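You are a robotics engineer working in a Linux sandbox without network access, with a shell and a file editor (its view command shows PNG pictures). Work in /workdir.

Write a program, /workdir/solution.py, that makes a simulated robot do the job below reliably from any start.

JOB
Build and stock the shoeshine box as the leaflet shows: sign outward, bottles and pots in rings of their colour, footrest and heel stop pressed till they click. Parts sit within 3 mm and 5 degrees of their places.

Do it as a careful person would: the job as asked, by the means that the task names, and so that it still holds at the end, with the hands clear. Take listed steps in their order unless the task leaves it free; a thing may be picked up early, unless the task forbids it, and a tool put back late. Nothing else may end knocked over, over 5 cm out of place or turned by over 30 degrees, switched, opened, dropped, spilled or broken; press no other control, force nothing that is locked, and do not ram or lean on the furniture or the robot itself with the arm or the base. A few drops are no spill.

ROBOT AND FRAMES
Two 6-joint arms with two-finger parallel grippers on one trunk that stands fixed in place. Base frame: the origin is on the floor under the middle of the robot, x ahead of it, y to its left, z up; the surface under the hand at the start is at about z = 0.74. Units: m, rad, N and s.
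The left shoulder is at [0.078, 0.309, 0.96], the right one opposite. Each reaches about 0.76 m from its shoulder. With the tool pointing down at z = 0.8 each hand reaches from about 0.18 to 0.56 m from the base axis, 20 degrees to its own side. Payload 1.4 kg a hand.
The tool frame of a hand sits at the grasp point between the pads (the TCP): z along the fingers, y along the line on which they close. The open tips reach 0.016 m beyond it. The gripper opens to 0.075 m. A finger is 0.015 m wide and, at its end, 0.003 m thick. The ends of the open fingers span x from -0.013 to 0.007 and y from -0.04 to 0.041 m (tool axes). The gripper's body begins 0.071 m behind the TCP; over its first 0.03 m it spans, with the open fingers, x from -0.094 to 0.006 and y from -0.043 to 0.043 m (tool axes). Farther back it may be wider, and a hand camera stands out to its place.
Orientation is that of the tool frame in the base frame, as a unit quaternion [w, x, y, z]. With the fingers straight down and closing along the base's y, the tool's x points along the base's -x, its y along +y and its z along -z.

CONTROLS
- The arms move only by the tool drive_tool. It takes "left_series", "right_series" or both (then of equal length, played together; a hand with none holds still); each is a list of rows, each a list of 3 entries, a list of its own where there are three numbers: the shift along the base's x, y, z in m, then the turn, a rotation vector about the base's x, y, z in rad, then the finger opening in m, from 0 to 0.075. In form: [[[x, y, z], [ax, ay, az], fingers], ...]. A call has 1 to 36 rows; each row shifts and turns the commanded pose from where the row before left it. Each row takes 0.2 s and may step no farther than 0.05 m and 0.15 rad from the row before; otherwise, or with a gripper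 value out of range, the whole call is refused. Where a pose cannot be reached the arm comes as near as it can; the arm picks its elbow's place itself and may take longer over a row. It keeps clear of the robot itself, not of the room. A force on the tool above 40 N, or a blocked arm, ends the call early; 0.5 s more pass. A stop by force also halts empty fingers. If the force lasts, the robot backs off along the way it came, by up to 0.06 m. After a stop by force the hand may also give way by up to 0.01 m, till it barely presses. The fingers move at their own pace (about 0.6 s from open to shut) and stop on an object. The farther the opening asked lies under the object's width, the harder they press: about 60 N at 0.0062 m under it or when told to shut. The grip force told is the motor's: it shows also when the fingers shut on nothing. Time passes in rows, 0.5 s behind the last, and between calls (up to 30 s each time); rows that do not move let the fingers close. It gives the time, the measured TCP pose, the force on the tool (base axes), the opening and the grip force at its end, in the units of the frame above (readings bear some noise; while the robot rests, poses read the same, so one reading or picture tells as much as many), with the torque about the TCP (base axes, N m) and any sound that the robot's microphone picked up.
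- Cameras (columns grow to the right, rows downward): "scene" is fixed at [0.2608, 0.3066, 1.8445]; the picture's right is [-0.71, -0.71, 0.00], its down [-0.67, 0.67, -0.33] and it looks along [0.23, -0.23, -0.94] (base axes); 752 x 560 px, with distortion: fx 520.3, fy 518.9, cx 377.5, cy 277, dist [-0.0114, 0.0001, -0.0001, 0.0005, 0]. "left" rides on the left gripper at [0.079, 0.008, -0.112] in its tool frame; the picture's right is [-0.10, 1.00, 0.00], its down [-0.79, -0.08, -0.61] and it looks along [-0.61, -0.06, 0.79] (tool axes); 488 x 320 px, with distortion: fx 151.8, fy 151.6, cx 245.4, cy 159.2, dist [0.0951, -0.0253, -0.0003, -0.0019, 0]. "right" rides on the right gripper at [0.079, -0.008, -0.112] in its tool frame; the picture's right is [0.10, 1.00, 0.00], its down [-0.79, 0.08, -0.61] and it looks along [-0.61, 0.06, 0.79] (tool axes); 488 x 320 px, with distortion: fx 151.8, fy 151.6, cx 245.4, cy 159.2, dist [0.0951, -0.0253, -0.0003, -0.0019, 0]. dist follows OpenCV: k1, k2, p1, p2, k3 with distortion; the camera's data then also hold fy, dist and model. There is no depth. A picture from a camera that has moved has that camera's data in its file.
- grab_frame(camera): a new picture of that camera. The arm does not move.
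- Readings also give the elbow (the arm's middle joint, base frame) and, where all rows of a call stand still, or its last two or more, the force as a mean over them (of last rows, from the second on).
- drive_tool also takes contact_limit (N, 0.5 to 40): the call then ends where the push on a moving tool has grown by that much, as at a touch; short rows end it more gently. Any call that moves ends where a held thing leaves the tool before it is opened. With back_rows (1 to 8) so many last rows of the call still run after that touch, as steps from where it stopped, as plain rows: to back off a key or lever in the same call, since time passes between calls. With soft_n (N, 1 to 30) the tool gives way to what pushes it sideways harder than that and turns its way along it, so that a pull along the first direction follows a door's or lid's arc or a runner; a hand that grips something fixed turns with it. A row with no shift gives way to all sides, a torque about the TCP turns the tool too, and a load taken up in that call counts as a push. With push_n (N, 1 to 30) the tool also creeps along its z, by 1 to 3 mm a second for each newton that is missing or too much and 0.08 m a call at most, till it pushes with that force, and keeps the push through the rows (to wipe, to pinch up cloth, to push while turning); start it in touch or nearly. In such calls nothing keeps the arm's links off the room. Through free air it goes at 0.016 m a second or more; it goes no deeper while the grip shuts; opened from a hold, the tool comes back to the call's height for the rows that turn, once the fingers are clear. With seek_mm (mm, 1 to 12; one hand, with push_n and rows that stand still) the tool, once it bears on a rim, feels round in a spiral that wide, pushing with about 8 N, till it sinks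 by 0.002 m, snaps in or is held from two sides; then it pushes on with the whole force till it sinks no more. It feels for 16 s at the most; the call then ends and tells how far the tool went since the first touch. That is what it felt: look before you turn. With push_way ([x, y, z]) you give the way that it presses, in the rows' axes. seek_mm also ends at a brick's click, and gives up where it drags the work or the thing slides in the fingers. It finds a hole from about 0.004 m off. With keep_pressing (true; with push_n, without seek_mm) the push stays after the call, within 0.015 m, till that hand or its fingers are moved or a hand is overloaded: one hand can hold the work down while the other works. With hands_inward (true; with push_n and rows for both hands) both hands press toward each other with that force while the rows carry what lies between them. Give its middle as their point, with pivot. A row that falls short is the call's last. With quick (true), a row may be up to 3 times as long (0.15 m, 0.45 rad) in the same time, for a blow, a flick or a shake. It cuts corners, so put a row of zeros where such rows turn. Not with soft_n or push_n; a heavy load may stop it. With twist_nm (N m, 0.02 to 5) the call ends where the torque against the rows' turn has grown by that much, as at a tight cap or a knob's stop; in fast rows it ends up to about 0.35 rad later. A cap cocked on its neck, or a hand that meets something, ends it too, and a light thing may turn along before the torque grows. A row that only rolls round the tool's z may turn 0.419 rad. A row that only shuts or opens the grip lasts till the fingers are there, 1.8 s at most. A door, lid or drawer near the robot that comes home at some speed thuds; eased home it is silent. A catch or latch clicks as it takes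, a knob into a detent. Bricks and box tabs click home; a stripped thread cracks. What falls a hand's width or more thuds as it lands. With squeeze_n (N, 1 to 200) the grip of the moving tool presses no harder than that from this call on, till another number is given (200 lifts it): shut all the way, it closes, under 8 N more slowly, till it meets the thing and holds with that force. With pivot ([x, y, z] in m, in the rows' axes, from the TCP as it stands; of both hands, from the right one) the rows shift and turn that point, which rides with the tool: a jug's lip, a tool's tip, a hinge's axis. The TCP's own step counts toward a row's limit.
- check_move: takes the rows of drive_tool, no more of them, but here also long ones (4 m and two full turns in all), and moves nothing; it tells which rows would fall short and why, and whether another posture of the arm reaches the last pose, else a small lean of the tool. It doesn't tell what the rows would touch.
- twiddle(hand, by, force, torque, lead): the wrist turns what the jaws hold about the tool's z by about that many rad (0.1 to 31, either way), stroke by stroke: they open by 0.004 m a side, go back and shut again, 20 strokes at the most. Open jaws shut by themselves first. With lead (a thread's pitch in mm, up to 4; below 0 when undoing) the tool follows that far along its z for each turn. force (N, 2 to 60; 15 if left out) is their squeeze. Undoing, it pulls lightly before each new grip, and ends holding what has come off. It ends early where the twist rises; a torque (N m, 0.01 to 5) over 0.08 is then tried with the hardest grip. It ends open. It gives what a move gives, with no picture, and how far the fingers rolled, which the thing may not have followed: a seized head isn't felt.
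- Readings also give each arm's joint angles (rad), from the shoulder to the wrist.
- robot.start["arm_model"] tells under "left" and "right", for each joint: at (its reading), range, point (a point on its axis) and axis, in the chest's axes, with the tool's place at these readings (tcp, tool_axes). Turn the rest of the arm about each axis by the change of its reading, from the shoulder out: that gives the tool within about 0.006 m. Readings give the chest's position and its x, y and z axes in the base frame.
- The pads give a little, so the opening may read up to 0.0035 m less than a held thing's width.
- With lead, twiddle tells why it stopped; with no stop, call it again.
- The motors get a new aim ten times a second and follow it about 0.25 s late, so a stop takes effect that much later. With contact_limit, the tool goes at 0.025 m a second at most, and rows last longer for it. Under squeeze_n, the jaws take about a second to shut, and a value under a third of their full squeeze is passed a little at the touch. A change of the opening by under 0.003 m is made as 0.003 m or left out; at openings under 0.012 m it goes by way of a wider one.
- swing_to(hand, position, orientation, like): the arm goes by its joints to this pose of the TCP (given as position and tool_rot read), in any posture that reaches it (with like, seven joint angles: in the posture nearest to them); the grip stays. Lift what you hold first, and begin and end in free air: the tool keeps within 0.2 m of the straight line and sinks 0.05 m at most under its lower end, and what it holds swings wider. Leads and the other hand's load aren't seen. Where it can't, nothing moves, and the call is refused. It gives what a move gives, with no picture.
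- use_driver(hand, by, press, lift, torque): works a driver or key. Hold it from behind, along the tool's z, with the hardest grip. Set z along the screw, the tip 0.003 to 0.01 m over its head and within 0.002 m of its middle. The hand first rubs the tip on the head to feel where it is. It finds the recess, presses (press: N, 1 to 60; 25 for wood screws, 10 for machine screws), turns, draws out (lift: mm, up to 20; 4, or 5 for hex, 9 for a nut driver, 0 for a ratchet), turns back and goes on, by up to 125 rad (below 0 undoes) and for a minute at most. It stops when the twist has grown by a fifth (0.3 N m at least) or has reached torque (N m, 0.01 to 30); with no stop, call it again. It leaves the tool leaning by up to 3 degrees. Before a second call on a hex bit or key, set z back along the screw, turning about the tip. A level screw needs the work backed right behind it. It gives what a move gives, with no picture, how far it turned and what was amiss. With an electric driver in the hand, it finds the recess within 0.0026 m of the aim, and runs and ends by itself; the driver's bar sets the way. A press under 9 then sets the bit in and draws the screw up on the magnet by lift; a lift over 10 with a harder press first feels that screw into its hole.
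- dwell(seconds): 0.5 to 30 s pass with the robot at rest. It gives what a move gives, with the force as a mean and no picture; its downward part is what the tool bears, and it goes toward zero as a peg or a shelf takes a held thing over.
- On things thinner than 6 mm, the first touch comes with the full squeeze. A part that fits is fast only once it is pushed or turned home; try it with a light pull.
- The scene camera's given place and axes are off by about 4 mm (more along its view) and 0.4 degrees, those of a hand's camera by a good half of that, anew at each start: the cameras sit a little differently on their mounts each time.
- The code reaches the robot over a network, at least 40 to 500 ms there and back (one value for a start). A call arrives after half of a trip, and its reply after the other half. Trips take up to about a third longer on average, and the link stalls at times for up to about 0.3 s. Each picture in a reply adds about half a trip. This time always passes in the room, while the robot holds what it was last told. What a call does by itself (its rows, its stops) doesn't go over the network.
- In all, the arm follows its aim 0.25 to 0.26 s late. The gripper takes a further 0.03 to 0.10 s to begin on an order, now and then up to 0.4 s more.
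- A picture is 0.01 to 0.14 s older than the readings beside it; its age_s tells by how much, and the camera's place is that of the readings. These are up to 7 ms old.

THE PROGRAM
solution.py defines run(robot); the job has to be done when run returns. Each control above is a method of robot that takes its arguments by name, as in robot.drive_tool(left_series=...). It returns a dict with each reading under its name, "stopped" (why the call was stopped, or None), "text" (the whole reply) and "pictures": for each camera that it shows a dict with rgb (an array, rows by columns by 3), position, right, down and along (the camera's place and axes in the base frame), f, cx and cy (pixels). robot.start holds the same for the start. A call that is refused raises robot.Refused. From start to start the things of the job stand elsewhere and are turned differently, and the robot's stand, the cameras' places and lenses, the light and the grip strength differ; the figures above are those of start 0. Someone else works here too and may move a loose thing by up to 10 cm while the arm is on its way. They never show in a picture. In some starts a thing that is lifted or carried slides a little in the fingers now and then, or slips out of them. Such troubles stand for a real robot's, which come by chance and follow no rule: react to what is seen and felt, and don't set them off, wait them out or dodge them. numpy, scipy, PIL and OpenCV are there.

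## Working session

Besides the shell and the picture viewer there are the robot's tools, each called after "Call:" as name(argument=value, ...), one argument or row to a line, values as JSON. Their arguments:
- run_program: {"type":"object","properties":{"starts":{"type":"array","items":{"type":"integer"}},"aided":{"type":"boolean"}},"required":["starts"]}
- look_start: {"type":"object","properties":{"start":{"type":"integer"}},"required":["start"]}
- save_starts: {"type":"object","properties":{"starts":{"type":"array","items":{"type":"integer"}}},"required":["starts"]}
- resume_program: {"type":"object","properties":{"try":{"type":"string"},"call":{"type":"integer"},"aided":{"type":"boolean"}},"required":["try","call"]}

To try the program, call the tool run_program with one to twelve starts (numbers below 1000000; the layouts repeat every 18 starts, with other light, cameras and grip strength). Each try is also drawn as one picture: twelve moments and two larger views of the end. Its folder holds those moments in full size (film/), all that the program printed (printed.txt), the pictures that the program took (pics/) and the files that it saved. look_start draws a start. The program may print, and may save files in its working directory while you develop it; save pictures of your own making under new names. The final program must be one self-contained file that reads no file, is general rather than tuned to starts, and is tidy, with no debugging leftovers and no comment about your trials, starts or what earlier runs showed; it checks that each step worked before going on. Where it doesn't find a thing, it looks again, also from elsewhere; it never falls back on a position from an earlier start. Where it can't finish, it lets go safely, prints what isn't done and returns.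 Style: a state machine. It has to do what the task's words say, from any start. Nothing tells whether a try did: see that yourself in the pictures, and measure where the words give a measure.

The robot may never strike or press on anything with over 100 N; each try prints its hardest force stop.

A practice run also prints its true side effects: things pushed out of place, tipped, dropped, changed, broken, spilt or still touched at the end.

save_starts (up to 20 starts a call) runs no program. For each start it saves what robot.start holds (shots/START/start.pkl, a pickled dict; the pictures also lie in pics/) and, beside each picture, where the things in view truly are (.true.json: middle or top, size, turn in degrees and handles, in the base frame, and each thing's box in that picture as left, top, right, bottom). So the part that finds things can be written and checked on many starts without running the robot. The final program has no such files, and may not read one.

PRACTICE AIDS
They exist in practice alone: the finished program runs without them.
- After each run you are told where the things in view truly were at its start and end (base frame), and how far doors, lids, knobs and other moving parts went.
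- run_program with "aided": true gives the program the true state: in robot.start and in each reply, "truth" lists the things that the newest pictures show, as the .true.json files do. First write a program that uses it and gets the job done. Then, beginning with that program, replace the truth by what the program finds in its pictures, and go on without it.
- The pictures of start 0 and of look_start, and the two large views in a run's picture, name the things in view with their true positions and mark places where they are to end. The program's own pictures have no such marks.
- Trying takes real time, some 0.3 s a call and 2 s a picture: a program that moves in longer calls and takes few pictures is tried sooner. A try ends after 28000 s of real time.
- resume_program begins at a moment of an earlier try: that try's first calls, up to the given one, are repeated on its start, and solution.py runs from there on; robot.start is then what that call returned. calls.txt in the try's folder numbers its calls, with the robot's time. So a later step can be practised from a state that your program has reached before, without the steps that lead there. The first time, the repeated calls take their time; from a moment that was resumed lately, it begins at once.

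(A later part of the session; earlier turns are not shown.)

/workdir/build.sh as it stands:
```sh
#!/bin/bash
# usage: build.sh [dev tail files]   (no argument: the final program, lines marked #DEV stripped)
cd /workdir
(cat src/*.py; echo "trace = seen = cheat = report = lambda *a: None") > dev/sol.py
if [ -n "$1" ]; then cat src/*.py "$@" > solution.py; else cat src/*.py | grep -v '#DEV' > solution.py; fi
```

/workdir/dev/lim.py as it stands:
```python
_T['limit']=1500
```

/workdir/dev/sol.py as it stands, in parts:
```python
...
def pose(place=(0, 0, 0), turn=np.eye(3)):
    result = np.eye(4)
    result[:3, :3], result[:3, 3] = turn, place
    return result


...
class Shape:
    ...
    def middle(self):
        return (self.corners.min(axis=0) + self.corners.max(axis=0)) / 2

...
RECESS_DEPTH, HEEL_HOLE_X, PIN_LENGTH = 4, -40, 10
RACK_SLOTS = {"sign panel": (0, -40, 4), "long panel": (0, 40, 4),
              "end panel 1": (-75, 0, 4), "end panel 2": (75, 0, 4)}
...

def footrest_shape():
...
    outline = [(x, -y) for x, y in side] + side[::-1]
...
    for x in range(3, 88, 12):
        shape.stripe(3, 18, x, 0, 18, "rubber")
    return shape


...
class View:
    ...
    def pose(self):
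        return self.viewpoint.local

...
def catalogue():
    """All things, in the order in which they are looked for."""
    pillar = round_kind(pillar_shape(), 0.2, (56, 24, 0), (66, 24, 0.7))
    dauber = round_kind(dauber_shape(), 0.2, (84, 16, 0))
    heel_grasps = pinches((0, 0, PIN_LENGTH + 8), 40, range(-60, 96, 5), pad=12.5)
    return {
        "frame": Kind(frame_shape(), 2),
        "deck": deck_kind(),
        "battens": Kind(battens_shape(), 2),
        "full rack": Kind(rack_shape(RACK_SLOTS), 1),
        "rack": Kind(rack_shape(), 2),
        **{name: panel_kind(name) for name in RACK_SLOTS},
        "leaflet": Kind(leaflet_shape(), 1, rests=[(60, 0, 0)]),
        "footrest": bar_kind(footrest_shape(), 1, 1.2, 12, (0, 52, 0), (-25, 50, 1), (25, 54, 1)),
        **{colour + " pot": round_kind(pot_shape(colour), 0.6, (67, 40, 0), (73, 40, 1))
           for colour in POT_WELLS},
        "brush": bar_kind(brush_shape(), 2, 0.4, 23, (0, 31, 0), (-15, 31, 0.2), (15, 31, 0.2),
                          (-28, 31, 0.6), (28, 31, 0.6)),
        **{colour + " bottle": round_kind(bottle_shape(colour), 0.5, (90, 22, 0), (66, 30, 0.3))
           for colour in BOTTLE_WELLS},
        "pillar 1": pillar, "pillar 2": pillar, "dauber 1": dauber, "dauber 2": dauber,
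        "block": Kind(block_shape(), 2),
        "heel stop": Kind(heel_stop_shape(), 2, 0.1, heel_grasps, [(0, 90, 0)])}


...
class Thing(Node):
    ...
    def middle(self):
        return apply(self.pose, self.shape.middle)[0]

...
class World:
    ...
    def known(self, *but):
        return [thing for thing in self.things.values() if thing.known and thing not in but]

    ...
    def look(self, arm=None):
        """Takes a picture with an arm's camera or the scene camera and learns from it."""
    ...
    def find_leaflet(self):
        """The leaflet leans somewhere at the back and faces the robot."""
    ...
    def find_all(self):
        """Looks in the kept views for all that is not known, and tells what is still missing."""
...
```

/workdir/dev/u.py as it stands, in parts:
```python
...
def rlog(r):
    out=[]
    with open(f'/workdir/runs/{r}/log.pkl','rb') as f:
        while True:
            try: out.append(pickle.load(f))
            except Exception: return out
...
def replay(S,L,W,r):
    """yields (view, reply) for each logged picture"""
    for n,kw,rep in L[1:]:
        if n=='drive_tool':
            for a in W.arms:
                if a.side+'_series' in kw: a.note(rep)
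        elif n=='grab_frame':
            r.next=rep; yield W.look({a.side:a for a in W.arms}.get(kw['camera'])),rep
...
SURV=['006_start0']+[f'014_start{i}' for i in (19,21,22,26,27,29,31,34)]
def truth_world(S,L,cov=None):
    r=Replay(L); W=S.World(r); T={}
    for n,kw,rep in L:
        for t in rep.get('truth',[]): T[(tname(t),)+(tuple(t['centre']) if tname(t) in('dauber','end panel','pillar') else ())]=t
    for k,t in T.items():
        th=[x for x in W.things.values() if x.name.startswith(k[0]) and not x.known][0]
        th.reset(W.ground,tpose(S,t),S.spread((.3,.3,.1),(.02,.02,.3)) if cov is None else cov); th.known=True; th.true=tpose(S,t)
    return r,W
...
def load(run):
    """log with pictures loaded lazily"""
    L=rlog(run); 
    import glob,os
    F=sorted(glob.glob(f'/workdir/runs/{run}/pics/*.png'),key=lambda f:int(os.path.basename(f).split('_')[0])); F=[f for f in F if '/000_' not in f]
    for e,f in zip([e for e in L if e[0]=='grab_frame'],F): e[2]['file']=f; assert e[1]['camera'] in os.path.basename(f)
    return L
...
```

```bash
cd /workdir; ./build.sh dev/rec.py dev/lim.py; cd dev; export OMP_NUM_THREADS=1 OPENBLAS_NUM_THREADS=1; mkdir -p worlds; cat > mkw.py <<'E'
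from u import *; import sol as S, glob
old={int(r.split('start')[1])%18:r for r in SURV}
for k in map(int,sys.argv[1:]):
    st=pickle.load(open(f'../shots/{k}/start.pkl','rb'))
    if k in old: L=rlog(old[k]); r,W=truth_world(S,L); list(replay(S,L,W,r))
    else:
        st['truth']=[t for f in glob.glob(f'../shots/{k}/pics/*.true.json') for t in json.load(open(f))['things']]; r,W=truth_world(S,[('start',{},st)]); r.next=st
        for a in (None,*W.arms): W.look(a)
    T=W.things; T['rack'].local=T['sign panel'].local@S.pose((0,.04,-.004)); T['rack'].known=True; T['battens'].local=T['deck'].local@S.pose((0,0,-.016)); T['battens'].known=True
    W.find_leaflet(); W.table=T['deck'].local[:2,3]+np.array([(-.14,-.965),(.59,.345)])
    m=W.find_all(); yaw=lambda P,i=0: int(np.degrees(np.arctan2(P[1,i],P[0,i])))
    print(k,m,*[f"{n[:5]} {T[n].middle[:2]} {yaw(T[n].pose,int(n=='heel stop'))}" for n in('frame','long panel','footrest','brush','heel stop')])
    pickle.dump(({t.name:t.pose for t in W.known()},W.table),open(f'worlds/{k}.pkl','wb'))
E
python3 mkw.py 0 1 2 3 4 5 6 7 8 > /tmp/a.txt & python3 mkw.py 9 10 11 12 13 14 15 16 17 > /tmp/b.txt; wait; cat /tmp/a.txt /tmp/b.txt
```

```text
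0 [] frame [0.45 0.08] -91 long  [0.58 0.38] -90 footr [0.31 0.08] 88 brush [ 0.29 -0.27] -131 heel  [ 0.46 -0.2 ] 103
1 [] frame [0.39 0.06] -88 long  [0.53 0.38] -90 footr [0.24 0.1 ] -88 brush [ 0.52 -0.37] 171 heel  [ 0.24 -0.09] 110
2 [] frame [0.46 0.15] -92 long  [0.58 0.49] -90 footr [0.29 0.15] -89 brush [ 0.29 -0.31] 81 heel  [ 0.43 -0.2 ] -30
3 [] frame [0.44 0.06] -88 long  [0.58 0.38] -90 footr [0.27 0.11] -89 brush [ 0.39 -0.23] 82 heel  [ 0.45 -0.39] 82
4 [] frame [0.5  0.08] -94 long  [0.58 0.38] -90 footr [0.28 0.02] -85 brush [ 0.42 -0.35] -5 heel  [ 0.37 -0.13] 4
5 [] frame [0.49 0.19] -84 long  [0.63 0.49] -90 footr [0.33 0.18] -84 brush [ 0.52 -0.11] -7 heel  [0.62 0.17] 89
6 [] frame [0.45 0.14] -89 long  [0.58 0.44] -90 footr [0.28 0.12] -84 brush [ 0.33 -0.28] -164 heel  [ 0.4  -0.07] 149
7 [] frame [0.43 0.2 ] -87 long  [0.58 0.49] -90 footr [0.29 0.16] -88 brush [ 0.44 -0.21] 128 heel  [ 0.5  -0.01] 72
8 [] frame [0.44 0.07] -172 long  [0.53 0.34] -89 footr [0.24 0.03] -90 brush [ 0.29 -0.38] 80 heel  [ 0.47 -0.08] -121
9 [] frame [0.45 0.08] 82 long  [0.53 0.38] -90 footr [0.29 0.11] -78 brush [ 0.31 -0.4 ] -41 heel  [ 0.25 -0.28] -106
10 [] frame [0.38 0.01] -85 long  [0.53 0.33] -89 footr [0.24 0.05] -92 brush [ 0.23 -0.18] 121 heel  [ 0.46 -0.25] 153
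11 [] frame [0.52 0.04] -99 long  [0.58 0.34] -89 footr [0.29 0.03] -95 brush [ 0.31 -0.44] -59 heel  [ 0.39 -0.37] 89
12 [] frame [0.45 0.03] -88 long  [0.59 0.34] -90 footr [ 0.3  -0.03] -88 brush [ 0.33 -0.38] -29 heel  [ 0.62 -0.09] -120
13 [] frame [0.49 0.03] 89 long  [0.56 0.32] -89 footr [0.3  0.01] -83 brush [ 0.42 -0.46] 59 heel  [0.63 0.01] -4
14 [] frame [0.41 0.03] -100 long  [0.53 0.34] -90 footr [0.24 0.05] 88 brush [ 0.24 -0.15] -131 heel  [ 0.48 -0.46] -27
15 [] frame [0.55 0.02] 86 long  [0.58 0.33] -90 footr [0.38 0.03] -87 brush [ 0.34 -0.33] -19 heel  [ 0.57 -0.16] -62
16 [] frame [ 0.42 -0.02] 99 long  [0.53 0.29] -89 footr [ 0.25 -0.07] -93 brush [ 0.34 -0.36] -91 heel  [ 0.25 -0.49] -100
17 [] frame [0.39 0.11] -93 long  [0.53 0.44] -90 footr [0.25 0.17] -87 brush [ 0.42 -0.29] 0 heel  [ 0.19 -0.12] -85
```

```bash
cd /workdir && wc -l src/*.py dev/*.py && cat build.sh && cat src/10_geometry.py src/20_shapes.py
```

```text
   148 src/10_geometry.py
   282 src/20_shapes.py
   351 src/30_vision.py
   106 src/40_belief.py
   356 src/50_arm.py
   122 src/55_kinds.py
   351 src/60_world.py
   151 src/70_planner.py
   149 src/80_pilot.py
   308 src/90_job.py
    12 dev/a1.py
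    25 dev/a2.py
     8 dev/a3.py
    25 dev/a4.py
    38 dev/a5.py
    27 dev/c0.py
    26 dev/cal2.py
     6 dev/cal3.py
    40 dev/cams.py
    26 dev/col.py
    16 dev/collect.py
    64 dev/dims.py
    22 dev/e2.py
    16 dev/e3.py
    33 dev/e4.py
    34 dev/e5.py
    17 dev/e6.py
    18 dev/e7.py
     9 dev/ed.py
    21 dev/ev.py
    54 dev/f0.py
    14 dev/g1.py
    23 dev/g2.py
    49 dev/k0.py
     1 dev/lim.py
    13 dev/mkw.py
    20 dev/ov.py
    31 dev/p1.py
     6 dev/p2.py
    67 dev/rec.py
    16 dev/rv.py
    17 dev/sm.py
  2325 dev/sol.py
    19 dev/t1.py
    14 dev/t2.py
     8 dev/t3.py
    17 dev/t4.py
    15 dev/t5.py
    33 dev/t6.py
     7 dev/t7.py
    12 dev/tr.py
   118 dev/u.py
    12 dev/v1.py
    15 dev/v2.py
     7 dev/w1.py
    22 dev/w2.py
     7 dev/w3.py
    32 dev/w4.py
    14 dev/w5.py
     7 dev/w6.py
  5802 total
#!/bin/bash
# usage: build.sh [dev tail files]   (no argument: the final program, lines marked #DEV stripped)
cd /workdir
(cat src/*.py; echo "trace = seen = cheat = report = lambda *a: None") > dev/sol.py
if [ -n "$1" ]; then cat src/*.py "$@" > solution.py; else cat src/*.py | grep -v '#DEV' > solution.py; fi
"""Builds and stocks the shoeshine box.

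Models of the parts are fitted to the pictures.  A Kalman filter holds the places of the
parts together with the errors of the arms and cameras, a planner picks grasps that reach
and keep clear, and a state machine takes the parts through the leaflet's steps.
"""
import collections
import dataclasses
import enum
import functools
import itertools

import cv2
import numpy as np
from scipy.linalg import block_diag
from scipy.ndimage import maximum_filter1d
from scipy.spatial import ConvexHull, KDTree
from scipy.spatial.transform import Rotation

MM = 0.001
DEG = np.pi / 180
TABLE_Z = 0.74
EX, EY, EZ = np.eye(3)


# ---------------------------------------------------------------------------- geometry

def rot(vector):
    return Rotation.from_rotvec(vector).as_matrix()


def rotvec(matrix):
    return Rotation.from_matrix(matrix).as_rotvec()


def pose(place=(0, 0, 0), turn=np.eye(3)):
    result = np.eye(4)
    result[:3, :3], result[:3, 3] = turn, place
    return result


def turned(axis, angle):
    return pose(turn=rot(axis * angle))


def shifted(poses, shift):
    result = np.array(poses)
    result[..., :3, 3] += shift
    return result


def nudged(start, twist):
    """The pose shifted by twist[:3] and turned about its own origin by twist[3:]."""
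    return pose(start[:3, 3] + twist[:3], rot(twist[3:]) @ start[:3, :3])


def twist_between(start, end):
    return np.r_[end[:3, 3] - start[:3, 3], rotvec(end[:3, :3] @ start[:3, :3].T)]


def inverse(transform):
    return np.linalg.inv(transform)


def apply(poses, points):
    return points @ np.swapaxes(poses[..., :3, :3], -1, -2) + poses[..., None, :3, 3]


def norm(vectors):
    return np.linalg.norm(vectors, axis=-1)


def unit(vectors):
    return vectors / (norm(vectors)[..., None] + 1e-12)


def dot(a, b):
    return np.sum(a * b, axis=-1)


def camera_pose(picture):
    left, _, right = np.linalg.svd(np.c_[picture["right"], picture["down"], picture["along"]])
    return pose(picture["position"], left @ right)


def grid(*axes):
    return np.stack(np.meshgrid(*axes, indexing="ij"), -1).reshape(-1, len(axes))


def middles(length, step):
    count = max(1, int(round(length / step)))
    return (np.arange(count) + 0.5) / count


def compass(count, phase=0.0):
    angles = (np.arange(count) + phase) * 2 * np.pi / count
    return np.c_[np.cos(angles), np.sin(angles), np.zeros(count)]


def rectangle(half_x, half_y, x=0, y=0):
    return [(x - half_x, y - half_y), (x + half_x, y - half_y),
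            (x + half_x, y + half_y), (x - half_x, y + half_y)]


class Solid:
    """A convex body."""

    def __init__(self, points):
        hull = ConvexHull(points)
        self.corners = hull.points[hull.vertices]
        self.triangles = hull.points[hull.simplices]
        self.planes = np.unique(hull.equations.round(6), axis=0)
        self.middle = (self.corners.min(axis=0) + self.corners.max(axis=0)) / 2
        self.radius = norm(self.corners - self.middle).max()

    def hides(self, eye, points, margin):
        """Tells for each point whether the line from the eye to it passes through the body."""
        outside = self.planes[:, :3] @ eye + self.planes[:, 3] - margin
        slope = (points - eye) @ self.planes[:, :3].T
        crossing = -outside / np.where(slope == 0, 1e-12, slope)
        enter = np.where(slope < 0, crossing, 0).max(axis=1)
        leave = np.where(slope >= 0, crossing, 1).min(axis=1)
        return np.maximum(enter, 0) < np.minimum(leave, 1)

    def skin(self, step):
        """Points that cover the surface."""
        points = [self.corners]
        for a, b, c in self.triangles:
            count = int(max(norm(b - a), norm(c - a), norm(c - b)) / step * 2) + 2
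            share = grid(*[np.linspace(0, 1, count)] * 2)
            points.append(a + share[share.sum(axis=1) <= 1.001] @ np.array([b - a, c - a]))
        points = np.vstack(points)
        _, first = np.unique(np.round(points / step), axis=0, return_index=True)
        return points[np.union1d(first, np.arange(len(self.corners)))]


def skin(solids, step):
    return np.vstack([solid.skin(step) for solid in solids])


def in_sight(eye, points, bodies, margin):
    """Which points are hidden by none of these (solids, pose) pairs."""
    seen = np.ones(len(points), bool)
    for solids, place in bodies:
        local = apply(inverse(place), np.vstack([eye, points]))
        for solid in solids:
            seen &= ~solid.hides(local[0], local[1:], margin)
    return seen


# ------------------------------------------------------------------------------ shapes

# Colours as logarithms relative to the table top: brightness, red/green, blue/green,
# then their spread in brightness, saturation and hue.  Print also has many fine marks.
COLOURS = {
    "table": (-0.12, 0.00, 0.00, 0.14, 0.02, 0.02),
    "blue": (-0.56, -0.42, 0.46, 0.30, 0.19, 0.08),
    "walnut": (-0.53, 0.32, -0.25, 0.28, 0.08, 0.035),
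    "birch": (0.15, 0.13, -0.24, 0.22, 0.06, 0.03),
    "oak": (-0.30, 0.21, -0.27, 0.24, 0.08, 0.025),
    "beech": (-0.03, 0.15, -0.26, 0.25, 0.06, 0.025),
    "teak": (-0.42, 0.28, -0.18, 0.24, 0.08, 0.03),
    "orange": (-0.25, 0.35, -0.31, 0.26, 0.08, 0.03),
    "brown": (-0.70, 0.42, -0.30, 0.25, 0.13, 0.04),
    "red": (-0.66, 0.92, -0.05, 0.26, 0.28, 0.06),
    "black": (-0.98, 0.02, 0.00, 0.28, 0.04, 0.04),
    "bristle": (-0.95, 0.12, -0.12, 0.28, 0.09, 0.05),
    "rubber": (-0.75, 0.18, -0.11, 0.20, 0.08, 0.04),
    "white": (0.25, 0.02, -0.01, 0.24, 0.03, 0.02),
    "label": (-0.14, 0.05, -0.09, 0.28, 0.04, 0.025),
    "sign": (-0.09, 0.04, -0.12, 0.28, 0.10, 0.04),
    "steel": (-0.36, 0.12, -0.08, 0.30, 0.14, 0.04),
    "print": (0.20, 0.03, -0.06, 0.15, 0.035, 0.02),
}
COLOUR_NAMES = list(COLOURS)
TABLE, PRINT = COLOUR_NAMES.index("table"), COLOUR_NAMES.index("print")
ANY_COLOUR = 15

EDGE = np.dtype([("point", float, 3), ("along", float, 3), ("normals", float, (2, 3)),
                 ("inward", float, 3), ("colours", int, 2), ("rounding", float),
                 ("sharp", bool), ("stretch", int)])
PATCH = np.dtype([("point", float, 3), ("normal", float, 3), ("colour", int), ("area", float)])


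class Shape:
    """Convex solids with sampled edges and coloured patches.  Measures are given in mm."""

    def __init__(self, colour, step=3.0, patch=4.0):
        self.colour = COLOUR_NAMES.index(colour)
        self.step, self.patch = step, patch
        self.solids = []
        self.edges = np.zeros(0, EDGE)
        self.patches = np.zeros(0, PATCH)

    def corners(self):
        return np.vstack([solid.corners for solid in self.solids])

    def middle(self):
        return (self.corners.min(axis=0) + self.corners.max(axis=0)) / 2

    def radius(self):
        return norm(self.corners - self.middle).max()

    def face_offsets(self):
        return dot(self.edges["normals"], self.edges["point"][:, None])

    def skin(self):
        return skin(self.solids, 12 * MM)

    def _index(self, colour):
        return self.colour if colour is None else COLOUR_NAMES.index(colour)

    def _add_edges(self, points, along, normals, inward, colours, rounding=0.0, sharp=True):
        """Edges between two faces; inward points into the first.  Colour -1 is any other."""
        new = np.zeros(len(points), EDGE)
        new["point"], new["along"], new["inward"] = points * MM, along, inward
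        new["normals"][:, 0], new["normals"][:, 1] = normals
        new["colours"], new["rounding"], new["sharp"] = colours, rounding * MM, sharp
        quarter = (new["along"][:, :2] > 0) @ (1, 2)
        new["stretch"] = self.edges["stretch"].max(initial=0) + 1 + quarter
        self.edges = np.r_[self.edges, new]

    def _add_line(self, start, end, *details):
        points = start + np.outer(middles(norm(end - start), self.step), end - start)
        self._add_edges(points, unit(end - start), *details)

    def _add_patches(self, points, normal, colour, area):
        new = np.zeros(len(points), PATCH)
        new["point"], new["normal"], new["colour"] = points * MM, normal, colour
        new["area"] = area / max(1, len(points))
        self.patches = np.r_[self.patches, new]

    def solid(self, points):
        self.solids.append(Solid(np.array(points, float) * MM))
        return self

    def prism(self, outline, low, high, colour=None, rounding=0.0, lids=(True, True)):
        """An upright prism over a convex outline that runs counterclockwise."""
        colour = self._index(colour)
        flat = np.c_[outline, np.zeros(len(outline))]
        sides = np.roll(flat, -1, axis=0) - flat
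        normals = unit(np.cross(sides, EZ))
        ends = list(itertools.compress(((low, -EZ), (high, EZ)), lids))
        for i, (corner, side, normal) in enumerate(zip(flat, sides, normals)):
            for z, up in ends:
                self._add_line(corner + z * EZ, corner + side + z * EZ,
                               (up, normal), -normal, colour, rounding)
            self._add_line(corner + low * EZ, corner + high * EZ, (normal, normals[i - 1]),
                           unit(side), colour, rounding, False)
            share = grid(middles(norm(side), self.patch), middles(high - low, self.patch))
            self._add_patches(corner + low * EZ + share @ [side, (high - low) * EZ],
                              normal, colour, norm(side) * (high - low))
        size = np.ptp(flat, axis=0)
        cells = flat.min(axis=0) + grid(*[middles(s, self.patch) for s in size]) * size
        inside = (dot(cells[:, None] - flat, normals) < 0).all(axis=1)
        for z, up in ends:
            self._add_patches(cells[inside] + z * EZ, up, colour,
                              size[0] * size[1] * inside.mean())
        return self.solid(np.r_[flat + low * EZ, flat + high * EZ])

    def lathe(self, profile, x=0.0, lids=(True, True)):
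        """A convex turned body; the profile lists (radius, height, colour from there up)."""
        centre = np.array([x, 0.0, 0.0])
        self.solid(np.vstack([centre + compass(16) * r + z * EZ for r, z, _ in profile]))
        rings = ([(0, *profile[0][1:])] * lids[0] + list(profile)
                 + [(0, *profile[-1][1:])] * lids[1])
        below = None
        for (r0, z0, colour), (r1, z1, _) in zip(rings, rings[1:]):
            colour, length = self._index(colour), np.hypot(r1 - r0, z1 - z0)
            flare, rise = (r1 - r0) / length, (z1 - z0) / length
            if z1 - z0 > 2:
                s = np.repeat(middles(length, self.step), 48)[:, None]
                out, *facets = (np.resize(compass(48, phase), (len(s), 3))
                                for phase in (0, 0.5, -0.5))
                facets = [facet * rise - flare * EZ for facet in facets]
                self._add_edges(centre + out * (r0 + s * (r1 - r0)) + (z0 + s * (z1 - z0)) * EZ,
                                out * flare + rise * EZ, facets, np.cross(EZ, out), colour,
                                sharp=False)
            shares = middles(length, self.patch)
            for s in shares:
                radius = r0 + s * (r1 - r0)
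                out = compass(max(4, int(2 * np.pi * radius / self.patch)), s)
                self._add_patches(centre + out * radius + (z0 + s * (z1 - z0)) * EZ,
                                  out * rise - flare * EZ, colour,
                                  2 * np.pi * radius * length / len(shares))
            if below is not None:
                out = compass(max(12, int(3 * np.pi * r0 / self.step)))
                normals = (out * rise - flare * EZ, out * below[1] - below[0] * EZ)
                self._add_edges(centre + out * r0 + z0 * EZ, np.cross(EZ, out), normals,
                                out * flare + rise * EZ, (colour, below[2]),
                                sharp=colour != below[2] or dot(*normals)[0] < 0.5)
            below = (flare, rise, colour)
        return self

    def _paint(self, covered, z, colour):
        covered = covered & (abs(self.patches["point"][:, 2] - z * MM) < 1e-6)
        if colour is None:
            self.patches = self.patches[~covered]
            return self.colour, -1
        self.patches["colour"][covered] = self._index(colour)
        return self.colour, self._index(colour)

    def disc(self, x, y, z, radius, up=1):
        """A hole or a ring on a level face."""
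        centre = np.array([x, y, z], float)
        colours = self._paint(norm(self.patches["point"] / MM - centre) < radius + 1, z, None)
        out = compass(max(12, int(2 * np.pi * radius / self.step)))
        self._add_edges(centre + out * radius, np.cross(EZ, out), (up * EZ, up * EZ), out,
                        colours)
        return self

    def stripe(self, half_x, half_y, x, y, z, colour=None):
        """A rectangular hole or patch of another colour on a level face."""
        offsets = abs(self.patches["point"][:, :2] / MM - (x, y))
        colours = self._paint((offsets < (half_x, half_y)).all(axis=1), z, colour)
        corners = np.c_[rectangle(half_x, half_y, x, y), np.full(4, z)]
        for start, end in zip(corners, np.roll(corners, -1, axis=0)):
            self._add_line(start, end, (EZ, EZ), unit(np.cross(end - start, EZ)), colours)
        return self


BASE_TOP, POST_TOP, DECK_TOP, ROD_TOP, ROD_X = 12, 54, 62, 142, 85
POT_WELLS = {"red": (0, 44), "black": (-62, 44), "brown": (62, 44)}
BOTTLE_WELLS = {"brown": (-82, -46), "black": (-36, -46), "white": (10, -46)}
DAUBER_WELLS = [(54, -46), (92, -46)]
RECESS_DEPTH, HEEL_HOLE_X, PIN_LENGTH = 4, -40, 10
RACK_SLOTS = {"sign panel": (0, -40, 4), "long panel": (0, 40, 4),
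              "end panel 1": (-75, 0, 4), "end panel 2": (75, 0, 4)}


def frame_shape():
    shape = Shape("walnut", 2, 10).prism(rectangle(132, 84), 0, BASE_TOP, rounding=1.8)
    for x, y in itertools.product((-118, 118), (-70, 70)):
        shape.prism(rectangle(11.9, 11.9, x, y), BASE_TOP, POST_TOP, lids=(False, True))
        shape.stripe(3.8, 3.5, x - 8.2 * np.sign(x), y, POST_TOP)
        shape.stripe(3.5, 3.8, x, y - 8.2 * np.sign(y), POST_TOP)
    for x in (-ROD_X, ROD_X):
        shape.lathe([(4, BASE_TOP, "steel"), (4, ROD_TOP - 1.5, "steel"),
                     (2.5, ROD_TOP, "steel")], x, lids=(False, True))
    return shape


def panel_shape(name, shape=None, place=(0, 0, 0)):
    shape, (x, y, z) = shape or Shape("blue", 1.2, 7), place
    shape.prism(rectangle(65 if "end" in name else 113, 2.95, x, y), z, z + 42, "blue", 0.6)
    if "sign" in name:
        offsets = abs(shape.patches["point"] / MM - (x, y - 3, z + 23))
        shape.patches["colour"][(offsets < (66, 1, 13)).all(axis=1)] = COLOUR_NAMES.index("sign")
    return shape


def rack_shape(panels=()):
    shape = Shape("oak", 4, 9).prism(rectangle(88, 55), 0, 4)
    for x, (y, half) in itertools.product((-75, 75), ((-48, 4), (-20, 16), (20, 16), (48, 4))):
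        shape.prism(rectangle(10, half, x, y), 4, 18, lids=(False, True))
    for name in panels:
        panel_shape(name, shape, RACK_SLOTS[name])
    return shape


def deck_shape():
    shape = Shape("birch", 3, 9).prism(rectangle(132, 84), 0, 8, rounding=1.3)
    for wells, radius in ((POT_WELLS.values(), 25.6), (BOTTLE_WELLS.values(), 20.6),
                          (DAUBER_WELLS, 13.3), ([(-ROD_X, 0), (ROD_X, 0)], 4.5)):
        for x, y in wells:
            shape.disc(x, y, 8, radius)
    return shape.stripe(51.4, 16.4, 0, 0, 8)


def battens_shape():
    shape = Shape("oak", 4, 6)
    return shape.prism(rectangle(6, 60, -60), 0, 16).prism(rectangle(6, 60, 60), 0, 16)


def pot_shape(colour):
    return Shape(colour, 2, 5).lathe([(18.2, 0, None), (19.8, 2, None), (19.8, 11, "label"),
                                      (19.8, 40, None), (19.8, 73, None), (18.7, 74, None)])


def bottle_shape(colour):
    shape = Shape(colour, 2, 5)
    shape.lathe([(13, 0, None), (14.9, 2, None), (14.9, 19, "label"), (14.9, 44.5, None),
                 (14.9, 69, None), (11.3, 77, None)], lids=(True, False))
    return shape.lathe([(11.3, 77, None), (11.3, 94, None), (10.3, 95, None)], lids=(False, True))


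def dauber_shape():
    shape = Shape("beech", 2, 4)
    shape.lathe([(10.5, 0, "bristle"), (12.3, 2, "bristle"), (12.3, 16, None),
                 (12.3, 58, None), (7, 67, None)], lids=(True, False))
    return shape.lathe([(7, 67, None), (8.4, 90, None), (6, 96, None)], lids=(False, True))


def pillar_shape():
    shape = Shape("blue", 2, 4).lathe([(11.85, 0, None), (11.85, 70, None)])
    return shape.disc(0, 0, 70, 4.5).disc(0, 0, 0, 4.5, up=-1)


def brush_shape():
    shape = Shape("orange", 2, 5).prism(rectangle(50, 15.5), 15, 30, rounding=3.5)
    return shape.prism(rectangle(49, 14.3), 0, 15, "bristle", lids=(True, False))


def footrest_shape():
    side = [(-115, 11.7), (-99.5, 21.8), (50, 27.5), (95.5, 22.5), (118, 8)]
    outline = [(x, -y) for x, y in side] + side[::-1]
    shape = Shape("teak", 2.5, 5).prism(outline, 0, 18, rounding=2).disc(HEEL_HOLE_X, 0, 18, 4.2)
    for x in range(3, 88, 12):
        shape.stripe(3, 18, x, 0, 18, "rubber")
    return shape


def heel_stop_shape():
    shape = Shape("black", 1.5, 3)
    shape.prism(rectangle(7, 20), PIN_LENGTH, PIN_LENGTH + 14, rounding=2.5)
    return shape.lathe([(2.5, 0, None), (4, 1.5, None), (4, PIN_LENGTH, None)],
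                       lids=(True, False))


def block_shape():
    return Shape("oak", 3, 4).prism(rectangle(26, 20), 0, 14).disc(0, 0, 14, 4.5)


def leaflet_shape():
    return Shape("print", 10, 16).prism(rectangle(210, 150, 0, 150), -2, 0)
```

```bash
cd /workdir && cat src/30_vision.py
```

```text
# ------------------------------------------------------------------------------ vision

# In pixels: the error of one point on an edge, and the error that a stretch of edge shares.
EDGE_NOISE, EDGE_BIAS = 0.6, 0.2


def sample(image, pixels, mode=cv2.INTER_LINEAR):
    return cv2.remap(image, np.ascontiguousarray(pixels, np.float32), None, mode,
                     borderMode=cv2.BORDER_REPLICATE)


class Outline:
    """The edges of a shape that show from one eye point, in the shape's own frame."""

    def __init__(self, shape, eye, focal=np.inf):
        edges = shape.edges
        facing = edges["normals"] @ eye > shape.face_offsets
        rim = facing[:, 0] != facing[:, 1]
        shows = np.flatnonzero(rim | (facing[:, 0] & edges["sharp"]))
        sight = eye - edges["point"][shows]
        spacing = shape.step * MM * norm(np.cross(edges["along"][shows], sight)) / dot(sight, sight)
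        shows = shows[np.arange(len(shows)) * 0.618 % 1 < spacing * focal / 1.3]
        edges, rim, first = edges[shows], rim[shows], facing[shows, 0]
        sight = unit(eye - edges["point"])
        bisector = unit(edges["normals"].sum(axis=1))
        out = unit(np.cross(edges["along"], sight))
        out *= np.sign(dot(out, np.where(rim[:, None], bisector, -edges["inward"])))[:, None]
        inset = bisector / dot(bisector, edges["normals"][:, 0])[:, None]
        bulge = np.where(rim[:, None], out, bisector) - inset
        self.point = edges["point"] + edges["rounding"][:, None] * bulge
        self.along, self.stretch, self.out, self.rim = edges["along"], edges["stretch"], out, rim
        self.inner = np.where(first, edges["colours"][:, 0], edges["colours"][:, 1])
        self.outer = np.where(rim, -1, edges["colours"][:, 1])

    def keep(self, chosen):
        for name, values in vars(self).items():
            setattr(self, name, values[chosen])


@dataclasses.dataclass(eq=False)
class Fit:
    """A pose found in a picture, what the picture tells of it, and how well it matches."""

    pose: np.ndarray
    information: np.ndarray
    pull: np.ndarray
    support: float
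    fill: float
    spill: float
    shown: float
    moved: bool = False

    @property
    def merit(self):
        return (self.support + self.fill - 0.7 * self.spill) / 2

    @property
    def good(self):
        return self.support > 0.45 and self.fill > 0.35

    @property
    def sure(self):
        return self.support > 0.7 and self.fill > 0.5


class View:
    """One picture, with the means to compare shapes with it."""

    def __init__(self, picture, viewpoint, number):
        self.viewpoint, self.number = viewpoint, number
        self.rgb = picture["rgb"].astype(np.float32)
        self.size = np.array(self.rgb.shape[1::-1])
        self.focal = np.array([picture["f"], picture.get("fy", picture["f"])])
        self.centre = np.array([picture["cx"], picture["cy"]])
        self.distortion = np.array(picture.get("dist", np.zeros(5)), float)
        self.widest = 1.1 * (self._rays(grid(*zip((0, 0), self.size)))[:, :2] ** 2).sum(1).max()
        self.features = None
        self.likeness = {}
        self.riders = []
        self.fits = {}

    @property
    def pose(self):
        return self.viewpoint.local

    @property
    def robot_bodies(self):
        return [(solids, self.pose @ local) for solids, local in self.riders]

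    def _rays(self, pixels):
        ideal = ((np.array(pixels, float) - self.centre) / self.focal).reshape(-1, 1, 2)
        flat = cv2.undistortPoints(ideal, np.eye(3), self.distortion).reshape(-1, 2)
        return np.c_[flat, np.ones(len(flat))]

    def on_level(self, pixels, z):
        """Where the rays of these pixels come down on the level z."""
        rays = self._rays(pixels) @ self.pose[:3, :3].T
        return self.pose[:3, 3] + rays * (z - self.pose[2, 3]) / np.minimum(rays[:, 2:], -1e-3)

    def project(self, points):
        x, y, depth = np.moveaxis((points - self.pose[:3, 3]) @ self.pose[:3, :3], -1, 0)
        x, y = x / np.maximum(depth, 1e-3), y / np.maximum(depth, 1e-3)
        square = x * x + y * y
        share = self.widest / np.maximum(square, self.widest)
        square = square * share
        k1, k2, p1, p2, k3 = self.distortion
        gain = 1 + square * (k1 + square * (k2 + square * k3)) + 2 * share * (p1 * y + p2 * x)
        return np.stack([(x * gain + p2 * square) * self.focal[0] + self.centre[0],
                         (y * gain + p1 * square) * self.focal[1] + self.centre[1]], -1)

    def contains(self, pixels, border=2):
        inside = (pixels >= border) & (pixels <= self.size - 1 - border)
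        return inside[..., 0] & inside[..., 1]

    def at(self, image, pixels):
        index = np.clip(np.rint(pixels), 0, self.size - 1).astype(int)
        return image[index[..., 1], index[..., 0]]

    def pixel_size(self, point):
        return norm(point - self.pose[:3, 3]) / self.focal[0]

    def eye(self, place):
        return (self.pose[:3, 3] - place[:3, 3]) @ place[:3, :3]

    def cover(self, bodies, grow=0):
        """The mask of the pixels that these (solids, pose) pairs cover."""
        mask = np.zeros(self.rgb.shape[:2], np.uint8)
        for solids, place in bodies:
            for solid in solids:
                corners = apply(place, np.r_[solid.corners, solid.triangles.mean(axis=1)])
                corners = corners[(corners - self.pose[:3, 3]) @ self.pose[:3, 2] > 0.01]
                if len(corners) > 2:
                    pixels = np.rint(self.project(corners)).astype(np.int32)
                    cv2.fillConvexPoly(mask, cv2.convexHull(pixels), 1)
        return cv2.dilate(mask, np.ones((2 * grow + 1,) * 2, np.uint8)) > 0

    def balance(self, bare_table, usual):
        """Takes colour cast and shading from the pixels that show the table top."""
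        logs = np.log(cv2.GaussianBlur(self.rgb, (0, 0), 0.6) + 12)
        features = logs @ np.array([(1 / 3, 1, 0), (1 / 3, -1, -1), (1 / 3, 0, 1)], np.float32)
        greys = self.at(features, bare_table)
        grey = np.median(np.r_[greys, features[::99, 0]], axis=0) if usual is None else usual
        for width in (0.08, 0.05, 0.03, 0.03):
            alike = (norm((greys - grey)[:, 1:]) < width) & (greys[:, 0] > grey[0] - 0.5)
            grey = np.median(np.r_[greys[alike], [grey] * 10], axis=0)
        coarse = grid(np.linspace(-1, 1, 24), np.linspace(-1, 1, 24))[:, ::-1]
        terms, everywhere = (np.c_[np.ones(len(at)), at, at ** 2, at.prod(axis=1)]
                             for at in (2 * bare_table[alike] / self.size - 1, coarse))
        shading, brighter = np.zeros(6), greys[alike, 0] - grey[0]
        for _ in range(4):
            weighted = terms.T / (1 + ((brighter - terms @ shading - 0.03) / 0.08) ** 2)
            shading = np.linalg.solve(weighted @ terms + 2 * np.eye(6), weighted @ brighter)
        features -= grey
        features[..., 0] -= cv2.resize(np.clip(everywhere @ shading, -0.35, 0.2).reshape(24, 24),
                                       tuple(self.size))
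        self.features = cv2.split(features)
        return grey

    def _density(self, colour):
        bright, red, blue, *spreads = COLOURS[COLOUR_NAMES[colour]]
        hue = np.arctan2(blue, red)
        cos, sin = float(np.cos(hue)), float(np.sin(hue))
        redder, bluer = self.features[1] - red, self.features[2] - blue
        offsets = (self.features[0] - bright, redder * cos + bluer * sin,
                   bluer * cos - redder * sin)
        square = sum((offset / spread) ** 2 for offset, spread in zip(offsets, spreads))
        return np.exp(-0.5 * np.minimum(square, 80)) / float(np.prod(spreads))

    def like(self, colour):
        """For each pixel, how much it looks like this colour, from 0 to 1."""
        if colour in self.likeness:
            return self.likeness[colour]
        own, rival = self._density(colour), self._density(PRINT if colour == TABLE else TABLE)
        result = own / (own + rival + ANY_COLOUR)
        if colour == PRINT:
            marks = cv2.morphologyEx(self.features[0], cv2.MORPH_BLACKHAT, np.ones((5, 5))) > 0.06
            result = np.minimum(1 - self.like(TABLE), 7 * cv2.GaussianBlur(marks * 1.0, (0, 0), 4))
        return self.likeness.setdefault(colour, result)

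    def _like_at(self, colours, pixels):
        result = np.zeros(pixels.shape[:2], np.float32)
        for colour in np.unique(colours[colours >= 0]):
            result[colours == colour] = sample(self.like(colour), pixels[colours == colour])
        return result

    def hiders(self, shape, place, bodies):
        """Those solids of the bodies that may stand between the camera and the shape."""
        eye = self.pose[:3, 3]
        sight = apply(place, shape.middle)[0] - eye
        found = []
        for solids, body_pose in bodies:
            centres = apply(body_pose, np.array([solid.middle for solid in solids])) - eye
            share = np.clip(centres @ sight / (sight @ sight), 0, 1)
            apart = norm(centres - np.outer(share, sight)) - share * shape.radius - 0.01
            near = [solid for solid, way in zip(solids, apart) if way < solid.radius]
            found += [(near, body_pose)] * bool(near)
        return found

    def shows(self, points, shape, place, others):
        """Which of the shape's points are in the picture and not hidden."""
        world = apply(place, points)
        seen = self.contains(self.project(world)) & (world[:, 2] > TABLE_Z - 0.01)
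        world = world + 3 * MM * unit(self.pose[:3, 3] - world)
        return (seen & in_sight(self.pose[:3, 3], world, [(shape.solids, place)], -1.3 * MM)
                & in_sight(self.pose[:3, 3], world, others, 0.8 * MM))

    def _template(self, shape, place, others=None, most=130):
        """Points on the shape and just outside it, with their colours and weights."""
        eye = self.eye(place)
        patches = shape.patches
        weights = patches["area"] * dot(patches["normal"], unit(eye - patches["point"]))
        facing = weights > 0.15 * patches["area"]
        patches, weights = patches[facing], weights[facing]
        outline = Outline(shape, eye, self.focal[0])
        outline.keep(outline.outer < 0)
        halo = outline.point + outline.out * (2.2 * self.pixel_size(place[:3, 3]) + 0.5 * MM)
        if others is None:
            inner = np.unique((np.arange(most) * 0.618 % 1 * len(patches)).astype(int))
            outer = np.arange(0, len(halo), 1 + 2 * len(halo) // most)
            total = weights[inner].sum()
        else:
            inner = self.shows(patches["point"], shape, place, others)
            outer = self.shows(halo, shape, place, others)
            total = weights.sum()
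        beyond = eye + 3 * (halo[outer] - eye)
        free = ~np.any([solid.hides(eye, beyond, 0) for solid in shape.solids], axis=0)
        free |= ~outline.rim[outer]
        return (apply(place, patches["point"][inner])[:, None], patches["colour"][inner],
                weights[inner] / total, apply(place, halo[outer][free])[:, None],
                outline.inner[outer][free])

    def match(self, shape, place, others):
        """How well the colours fit on the shape and around it, and how much of it shows."""
        inner, colours, weights, halo, halo_colours = self._template(shape, place, others)
        if not len(inner):
            return 0.0, 0.0, 0.0
        fill = self._like_at(colours, self.project(inner))[:, 0] @ weights / weights.sum()
        spill = self._like_at(halo_colours, self.project(halo)).mean() if len(halo) else 0.0
        return fill, spill, weights.sum()

    def scan(self, shape, place, shifts, taken):
        """How well the shape fits after each shift.  Taken pixels count as undecided."""
        inner, colours, weights, halo, halo_colours = self._template(shape, place)
        values = []
        for points, names, undecided in ((inner, colours, 0.35), (halo, halo_colours, 0.15)):
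            pixels = self.project(points + shifts)
            open_to_see = self.contains(pixels, 0) & ~self.at(taken, pixels)
            values.append(np.where(open_to_see, self._like_at(names, pixels), undecided))
        return weights @ values[0] - 0.7 * values[1].sum(axis=0) / max(1, len(halo))

    def _find_edges(self, outline, place, reach):
        """Looks across each model edge for the picture's edge with fitting colours."""
        pixels, ahead, beside = (self.project(apply(place, outline.point + 1e-4 * way))
                                 for way in (0, outline.along, outline.out))
        across = unit(ahead - pixels)[:, ::-1] * (1, -1)
        across *= np.sign(dot(across, beside - pixels))[:, None]
        steps = np.arange(-reach - 2, reach + 2.01, 0.5)
        line = pixels[:, None] + across[:, None] * steps[:, None]
        values = sample(self.rgb, line, cv2.INTER_CUBIC)
        change = values[:, 4:-2] - values[:, 2:-4] + 0.5 * (values[:, 5:-1] - values[:, 1:-5])
        strength = norm(change)
        before, peak, after = strength[:, :-2], strength[:, 1:-1], strength[:, 2:]
        inner = self._like_at(outline.inner, line)
        outer = np.where(outline.outer[:, None] < 0, 1 - 0.7 * inner,
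                         self._like_at(outline.outer, line))
        fitting = (0.15 + 0.85 * inner[:, :-8]) * (0.15 + 0.85 * outer[:, 8:])
        steps = steps[4:-4]
        quality = peak / (peak + 30) * fitting * ((peak >= before) & (peak > after) & (peak > 9))
        rows = np.arange(len(pixels))
        best = np.argmax(quality * np.exp(-0.5 * (steps / reach) ** 2), axis=1)
        a, b, c = before[rows, best], peak[rows, best], after[rows, best]
        offsets = steps[best] + np.clip(0.25 * (a - c) / np.minimum(a - 2 * b + c, -1e-6), -1, 1)
        return pixels + across * offsets[:, None], across, quality[rows, best]

    def _fit(self, shape, start, others, expected, covariance, reaches):
        """Fits the shape's edges to the picture, given what is known of its pose."""
        place = start
        prior = np.linalg.inv(covariance)
        for reach in reaches:
            outline = Outline(shape, self.eye(place), self.focal[0])
            outline.keep(self.shows(outline.point, shape, place, others))
            if len(outline.point) < 12:
                return None
            found, across, quality = self._find_edges(outline, place, reach)
            crease = outline.inner == outline.outer
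            trust = np.minimum(1, quality / 0.3) * np.where(crease, 0.3, 1) / EDGE_NOISE ** 2
            share = 1 / (1 + EDGE_BIAS ** 2 * np.bincount(outline.stretch, trust))[outline.stretch]
            for _ in range(3):
                points = apply(place, outline.point)
                pixels = self.project(points)
                miss = dot(found - pixels, across)
                slope = dot(self.project(points + 1e-5 * np.eye(3)[:, None]) - pixels,
                            across).T / 1e-5
                slope = np.c_[slope, np.cross(points - place[:3, 3], slope)]
                weights = trust * share / (1 + (miss / (0.4 * reach)) ** 2) ** 2
                information = slope.T @ (slope * weights[:, None])
                pull = slope.T @ (weights * miss) + information @ twist_between(expected, place)
                place = nudged(expected, np.linalg.solve(information + prior, pull))
        votes = ~crease / np.sqrt(1 + 0.1 * np.bincount(outline.stretch))[outline.stretch]
        support = votes @ ((abs(miss) < 0.8) & (quality > 0.06)) / (votes.sum() + 2)
        return Fit(place, information, pull, support, *self.match(shape, place, others))

    def examine(self, shape, expected, bodies, doubt, slack):
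        """Fits a shape near where it is expected.  Gives None if too little of it shows."""
        if not self.contains(self.project(apply(expected, shape.patches["point"][::7]))).any():
            return None
        pixel = self.pixel_size(apply(expected, shape.middle)[0])
        others = self.hiders(shape, expected, self.robot_bodies + bodies)
        shown = self.match(shape, expected, others)[2]
        if shown < 0.2 or shown * (shape.radius / pixel) ** 2 < 30:
            return None
        unsure = np.sqrt(np.trace(doubt[:3, :3]))
        fits = [self._fit(shape, expected, others, expected, 4 * doubt, (4, 3, 2, 1.5))]
        if fits[0] and fits[0].support < 0.9:
            fits.append(self._fit(shape, expected, others, expected, doubt + slack,
                                  (5, 4, 3, 2, 1.5)))
        if fits[-1] and (unsure > 3 * pixel or not fits[-1].sure):
            start = climb([(self, self.cover(others))], shape, expected,
                          max(0.6 * unsure, 2 * pixel), 0.06, self.pose[:3, :3].T)[1]
            reach = np.clip(round(0.2 * shape.radius / pixel), 4, 9)
            fits.append(self._fit(shape, start, others, expected, doubt + 4 * slack,
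                                  (reach, reach, 4, 3, 2, 1.5)))

        def worth(fit):
            twist = twist_between(expected, fit.pose)
            return (fit.merit + 0.03 * (fit is fits[0])
                    - 0.015 * np.sqrt(twist @ np.linalg.solve(doubt + slack, twist)))

        return max(filter(None, fits), key=worth, default=None)


def best_place(sights, shape, starts, shifts):
    """The best score and pose among the shifted starts, over (view, taken pixels) pairs."""
    scores = np.mean([[view.scan(shape, start, shifts, taken) for start in starts]
                      for view, taken in sights], axis=0) - 0.01 * norm(shifts)
    start, shift = np.unravel_index(np.argmax(scores), scores.shape)
    return scores[start, shift], shifted(starts[start], shifts[shift])


def climb(sights, shape, place, step, angle, axes=np.eye(3)):
    """Improves a pose by shifts along the first two axes and turns about the third."""
    score = 0.0
    for scale in (1.0, 0.5, 0.25):
        middle = apply(place, shape.middle)[0]
        starts = [pose(middle) @ turned(axes[2], turn * scale) @ pose(-middle) @ place
                  for turn in dict.fromkeys([0, -angle, angle])]
        shifts = grid(*[np.arange(-3, 4) * step * scale] * 2) @ axes[:2]
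        score, place = best_place(sights, shape, starts, shifts)
    return score, place
```

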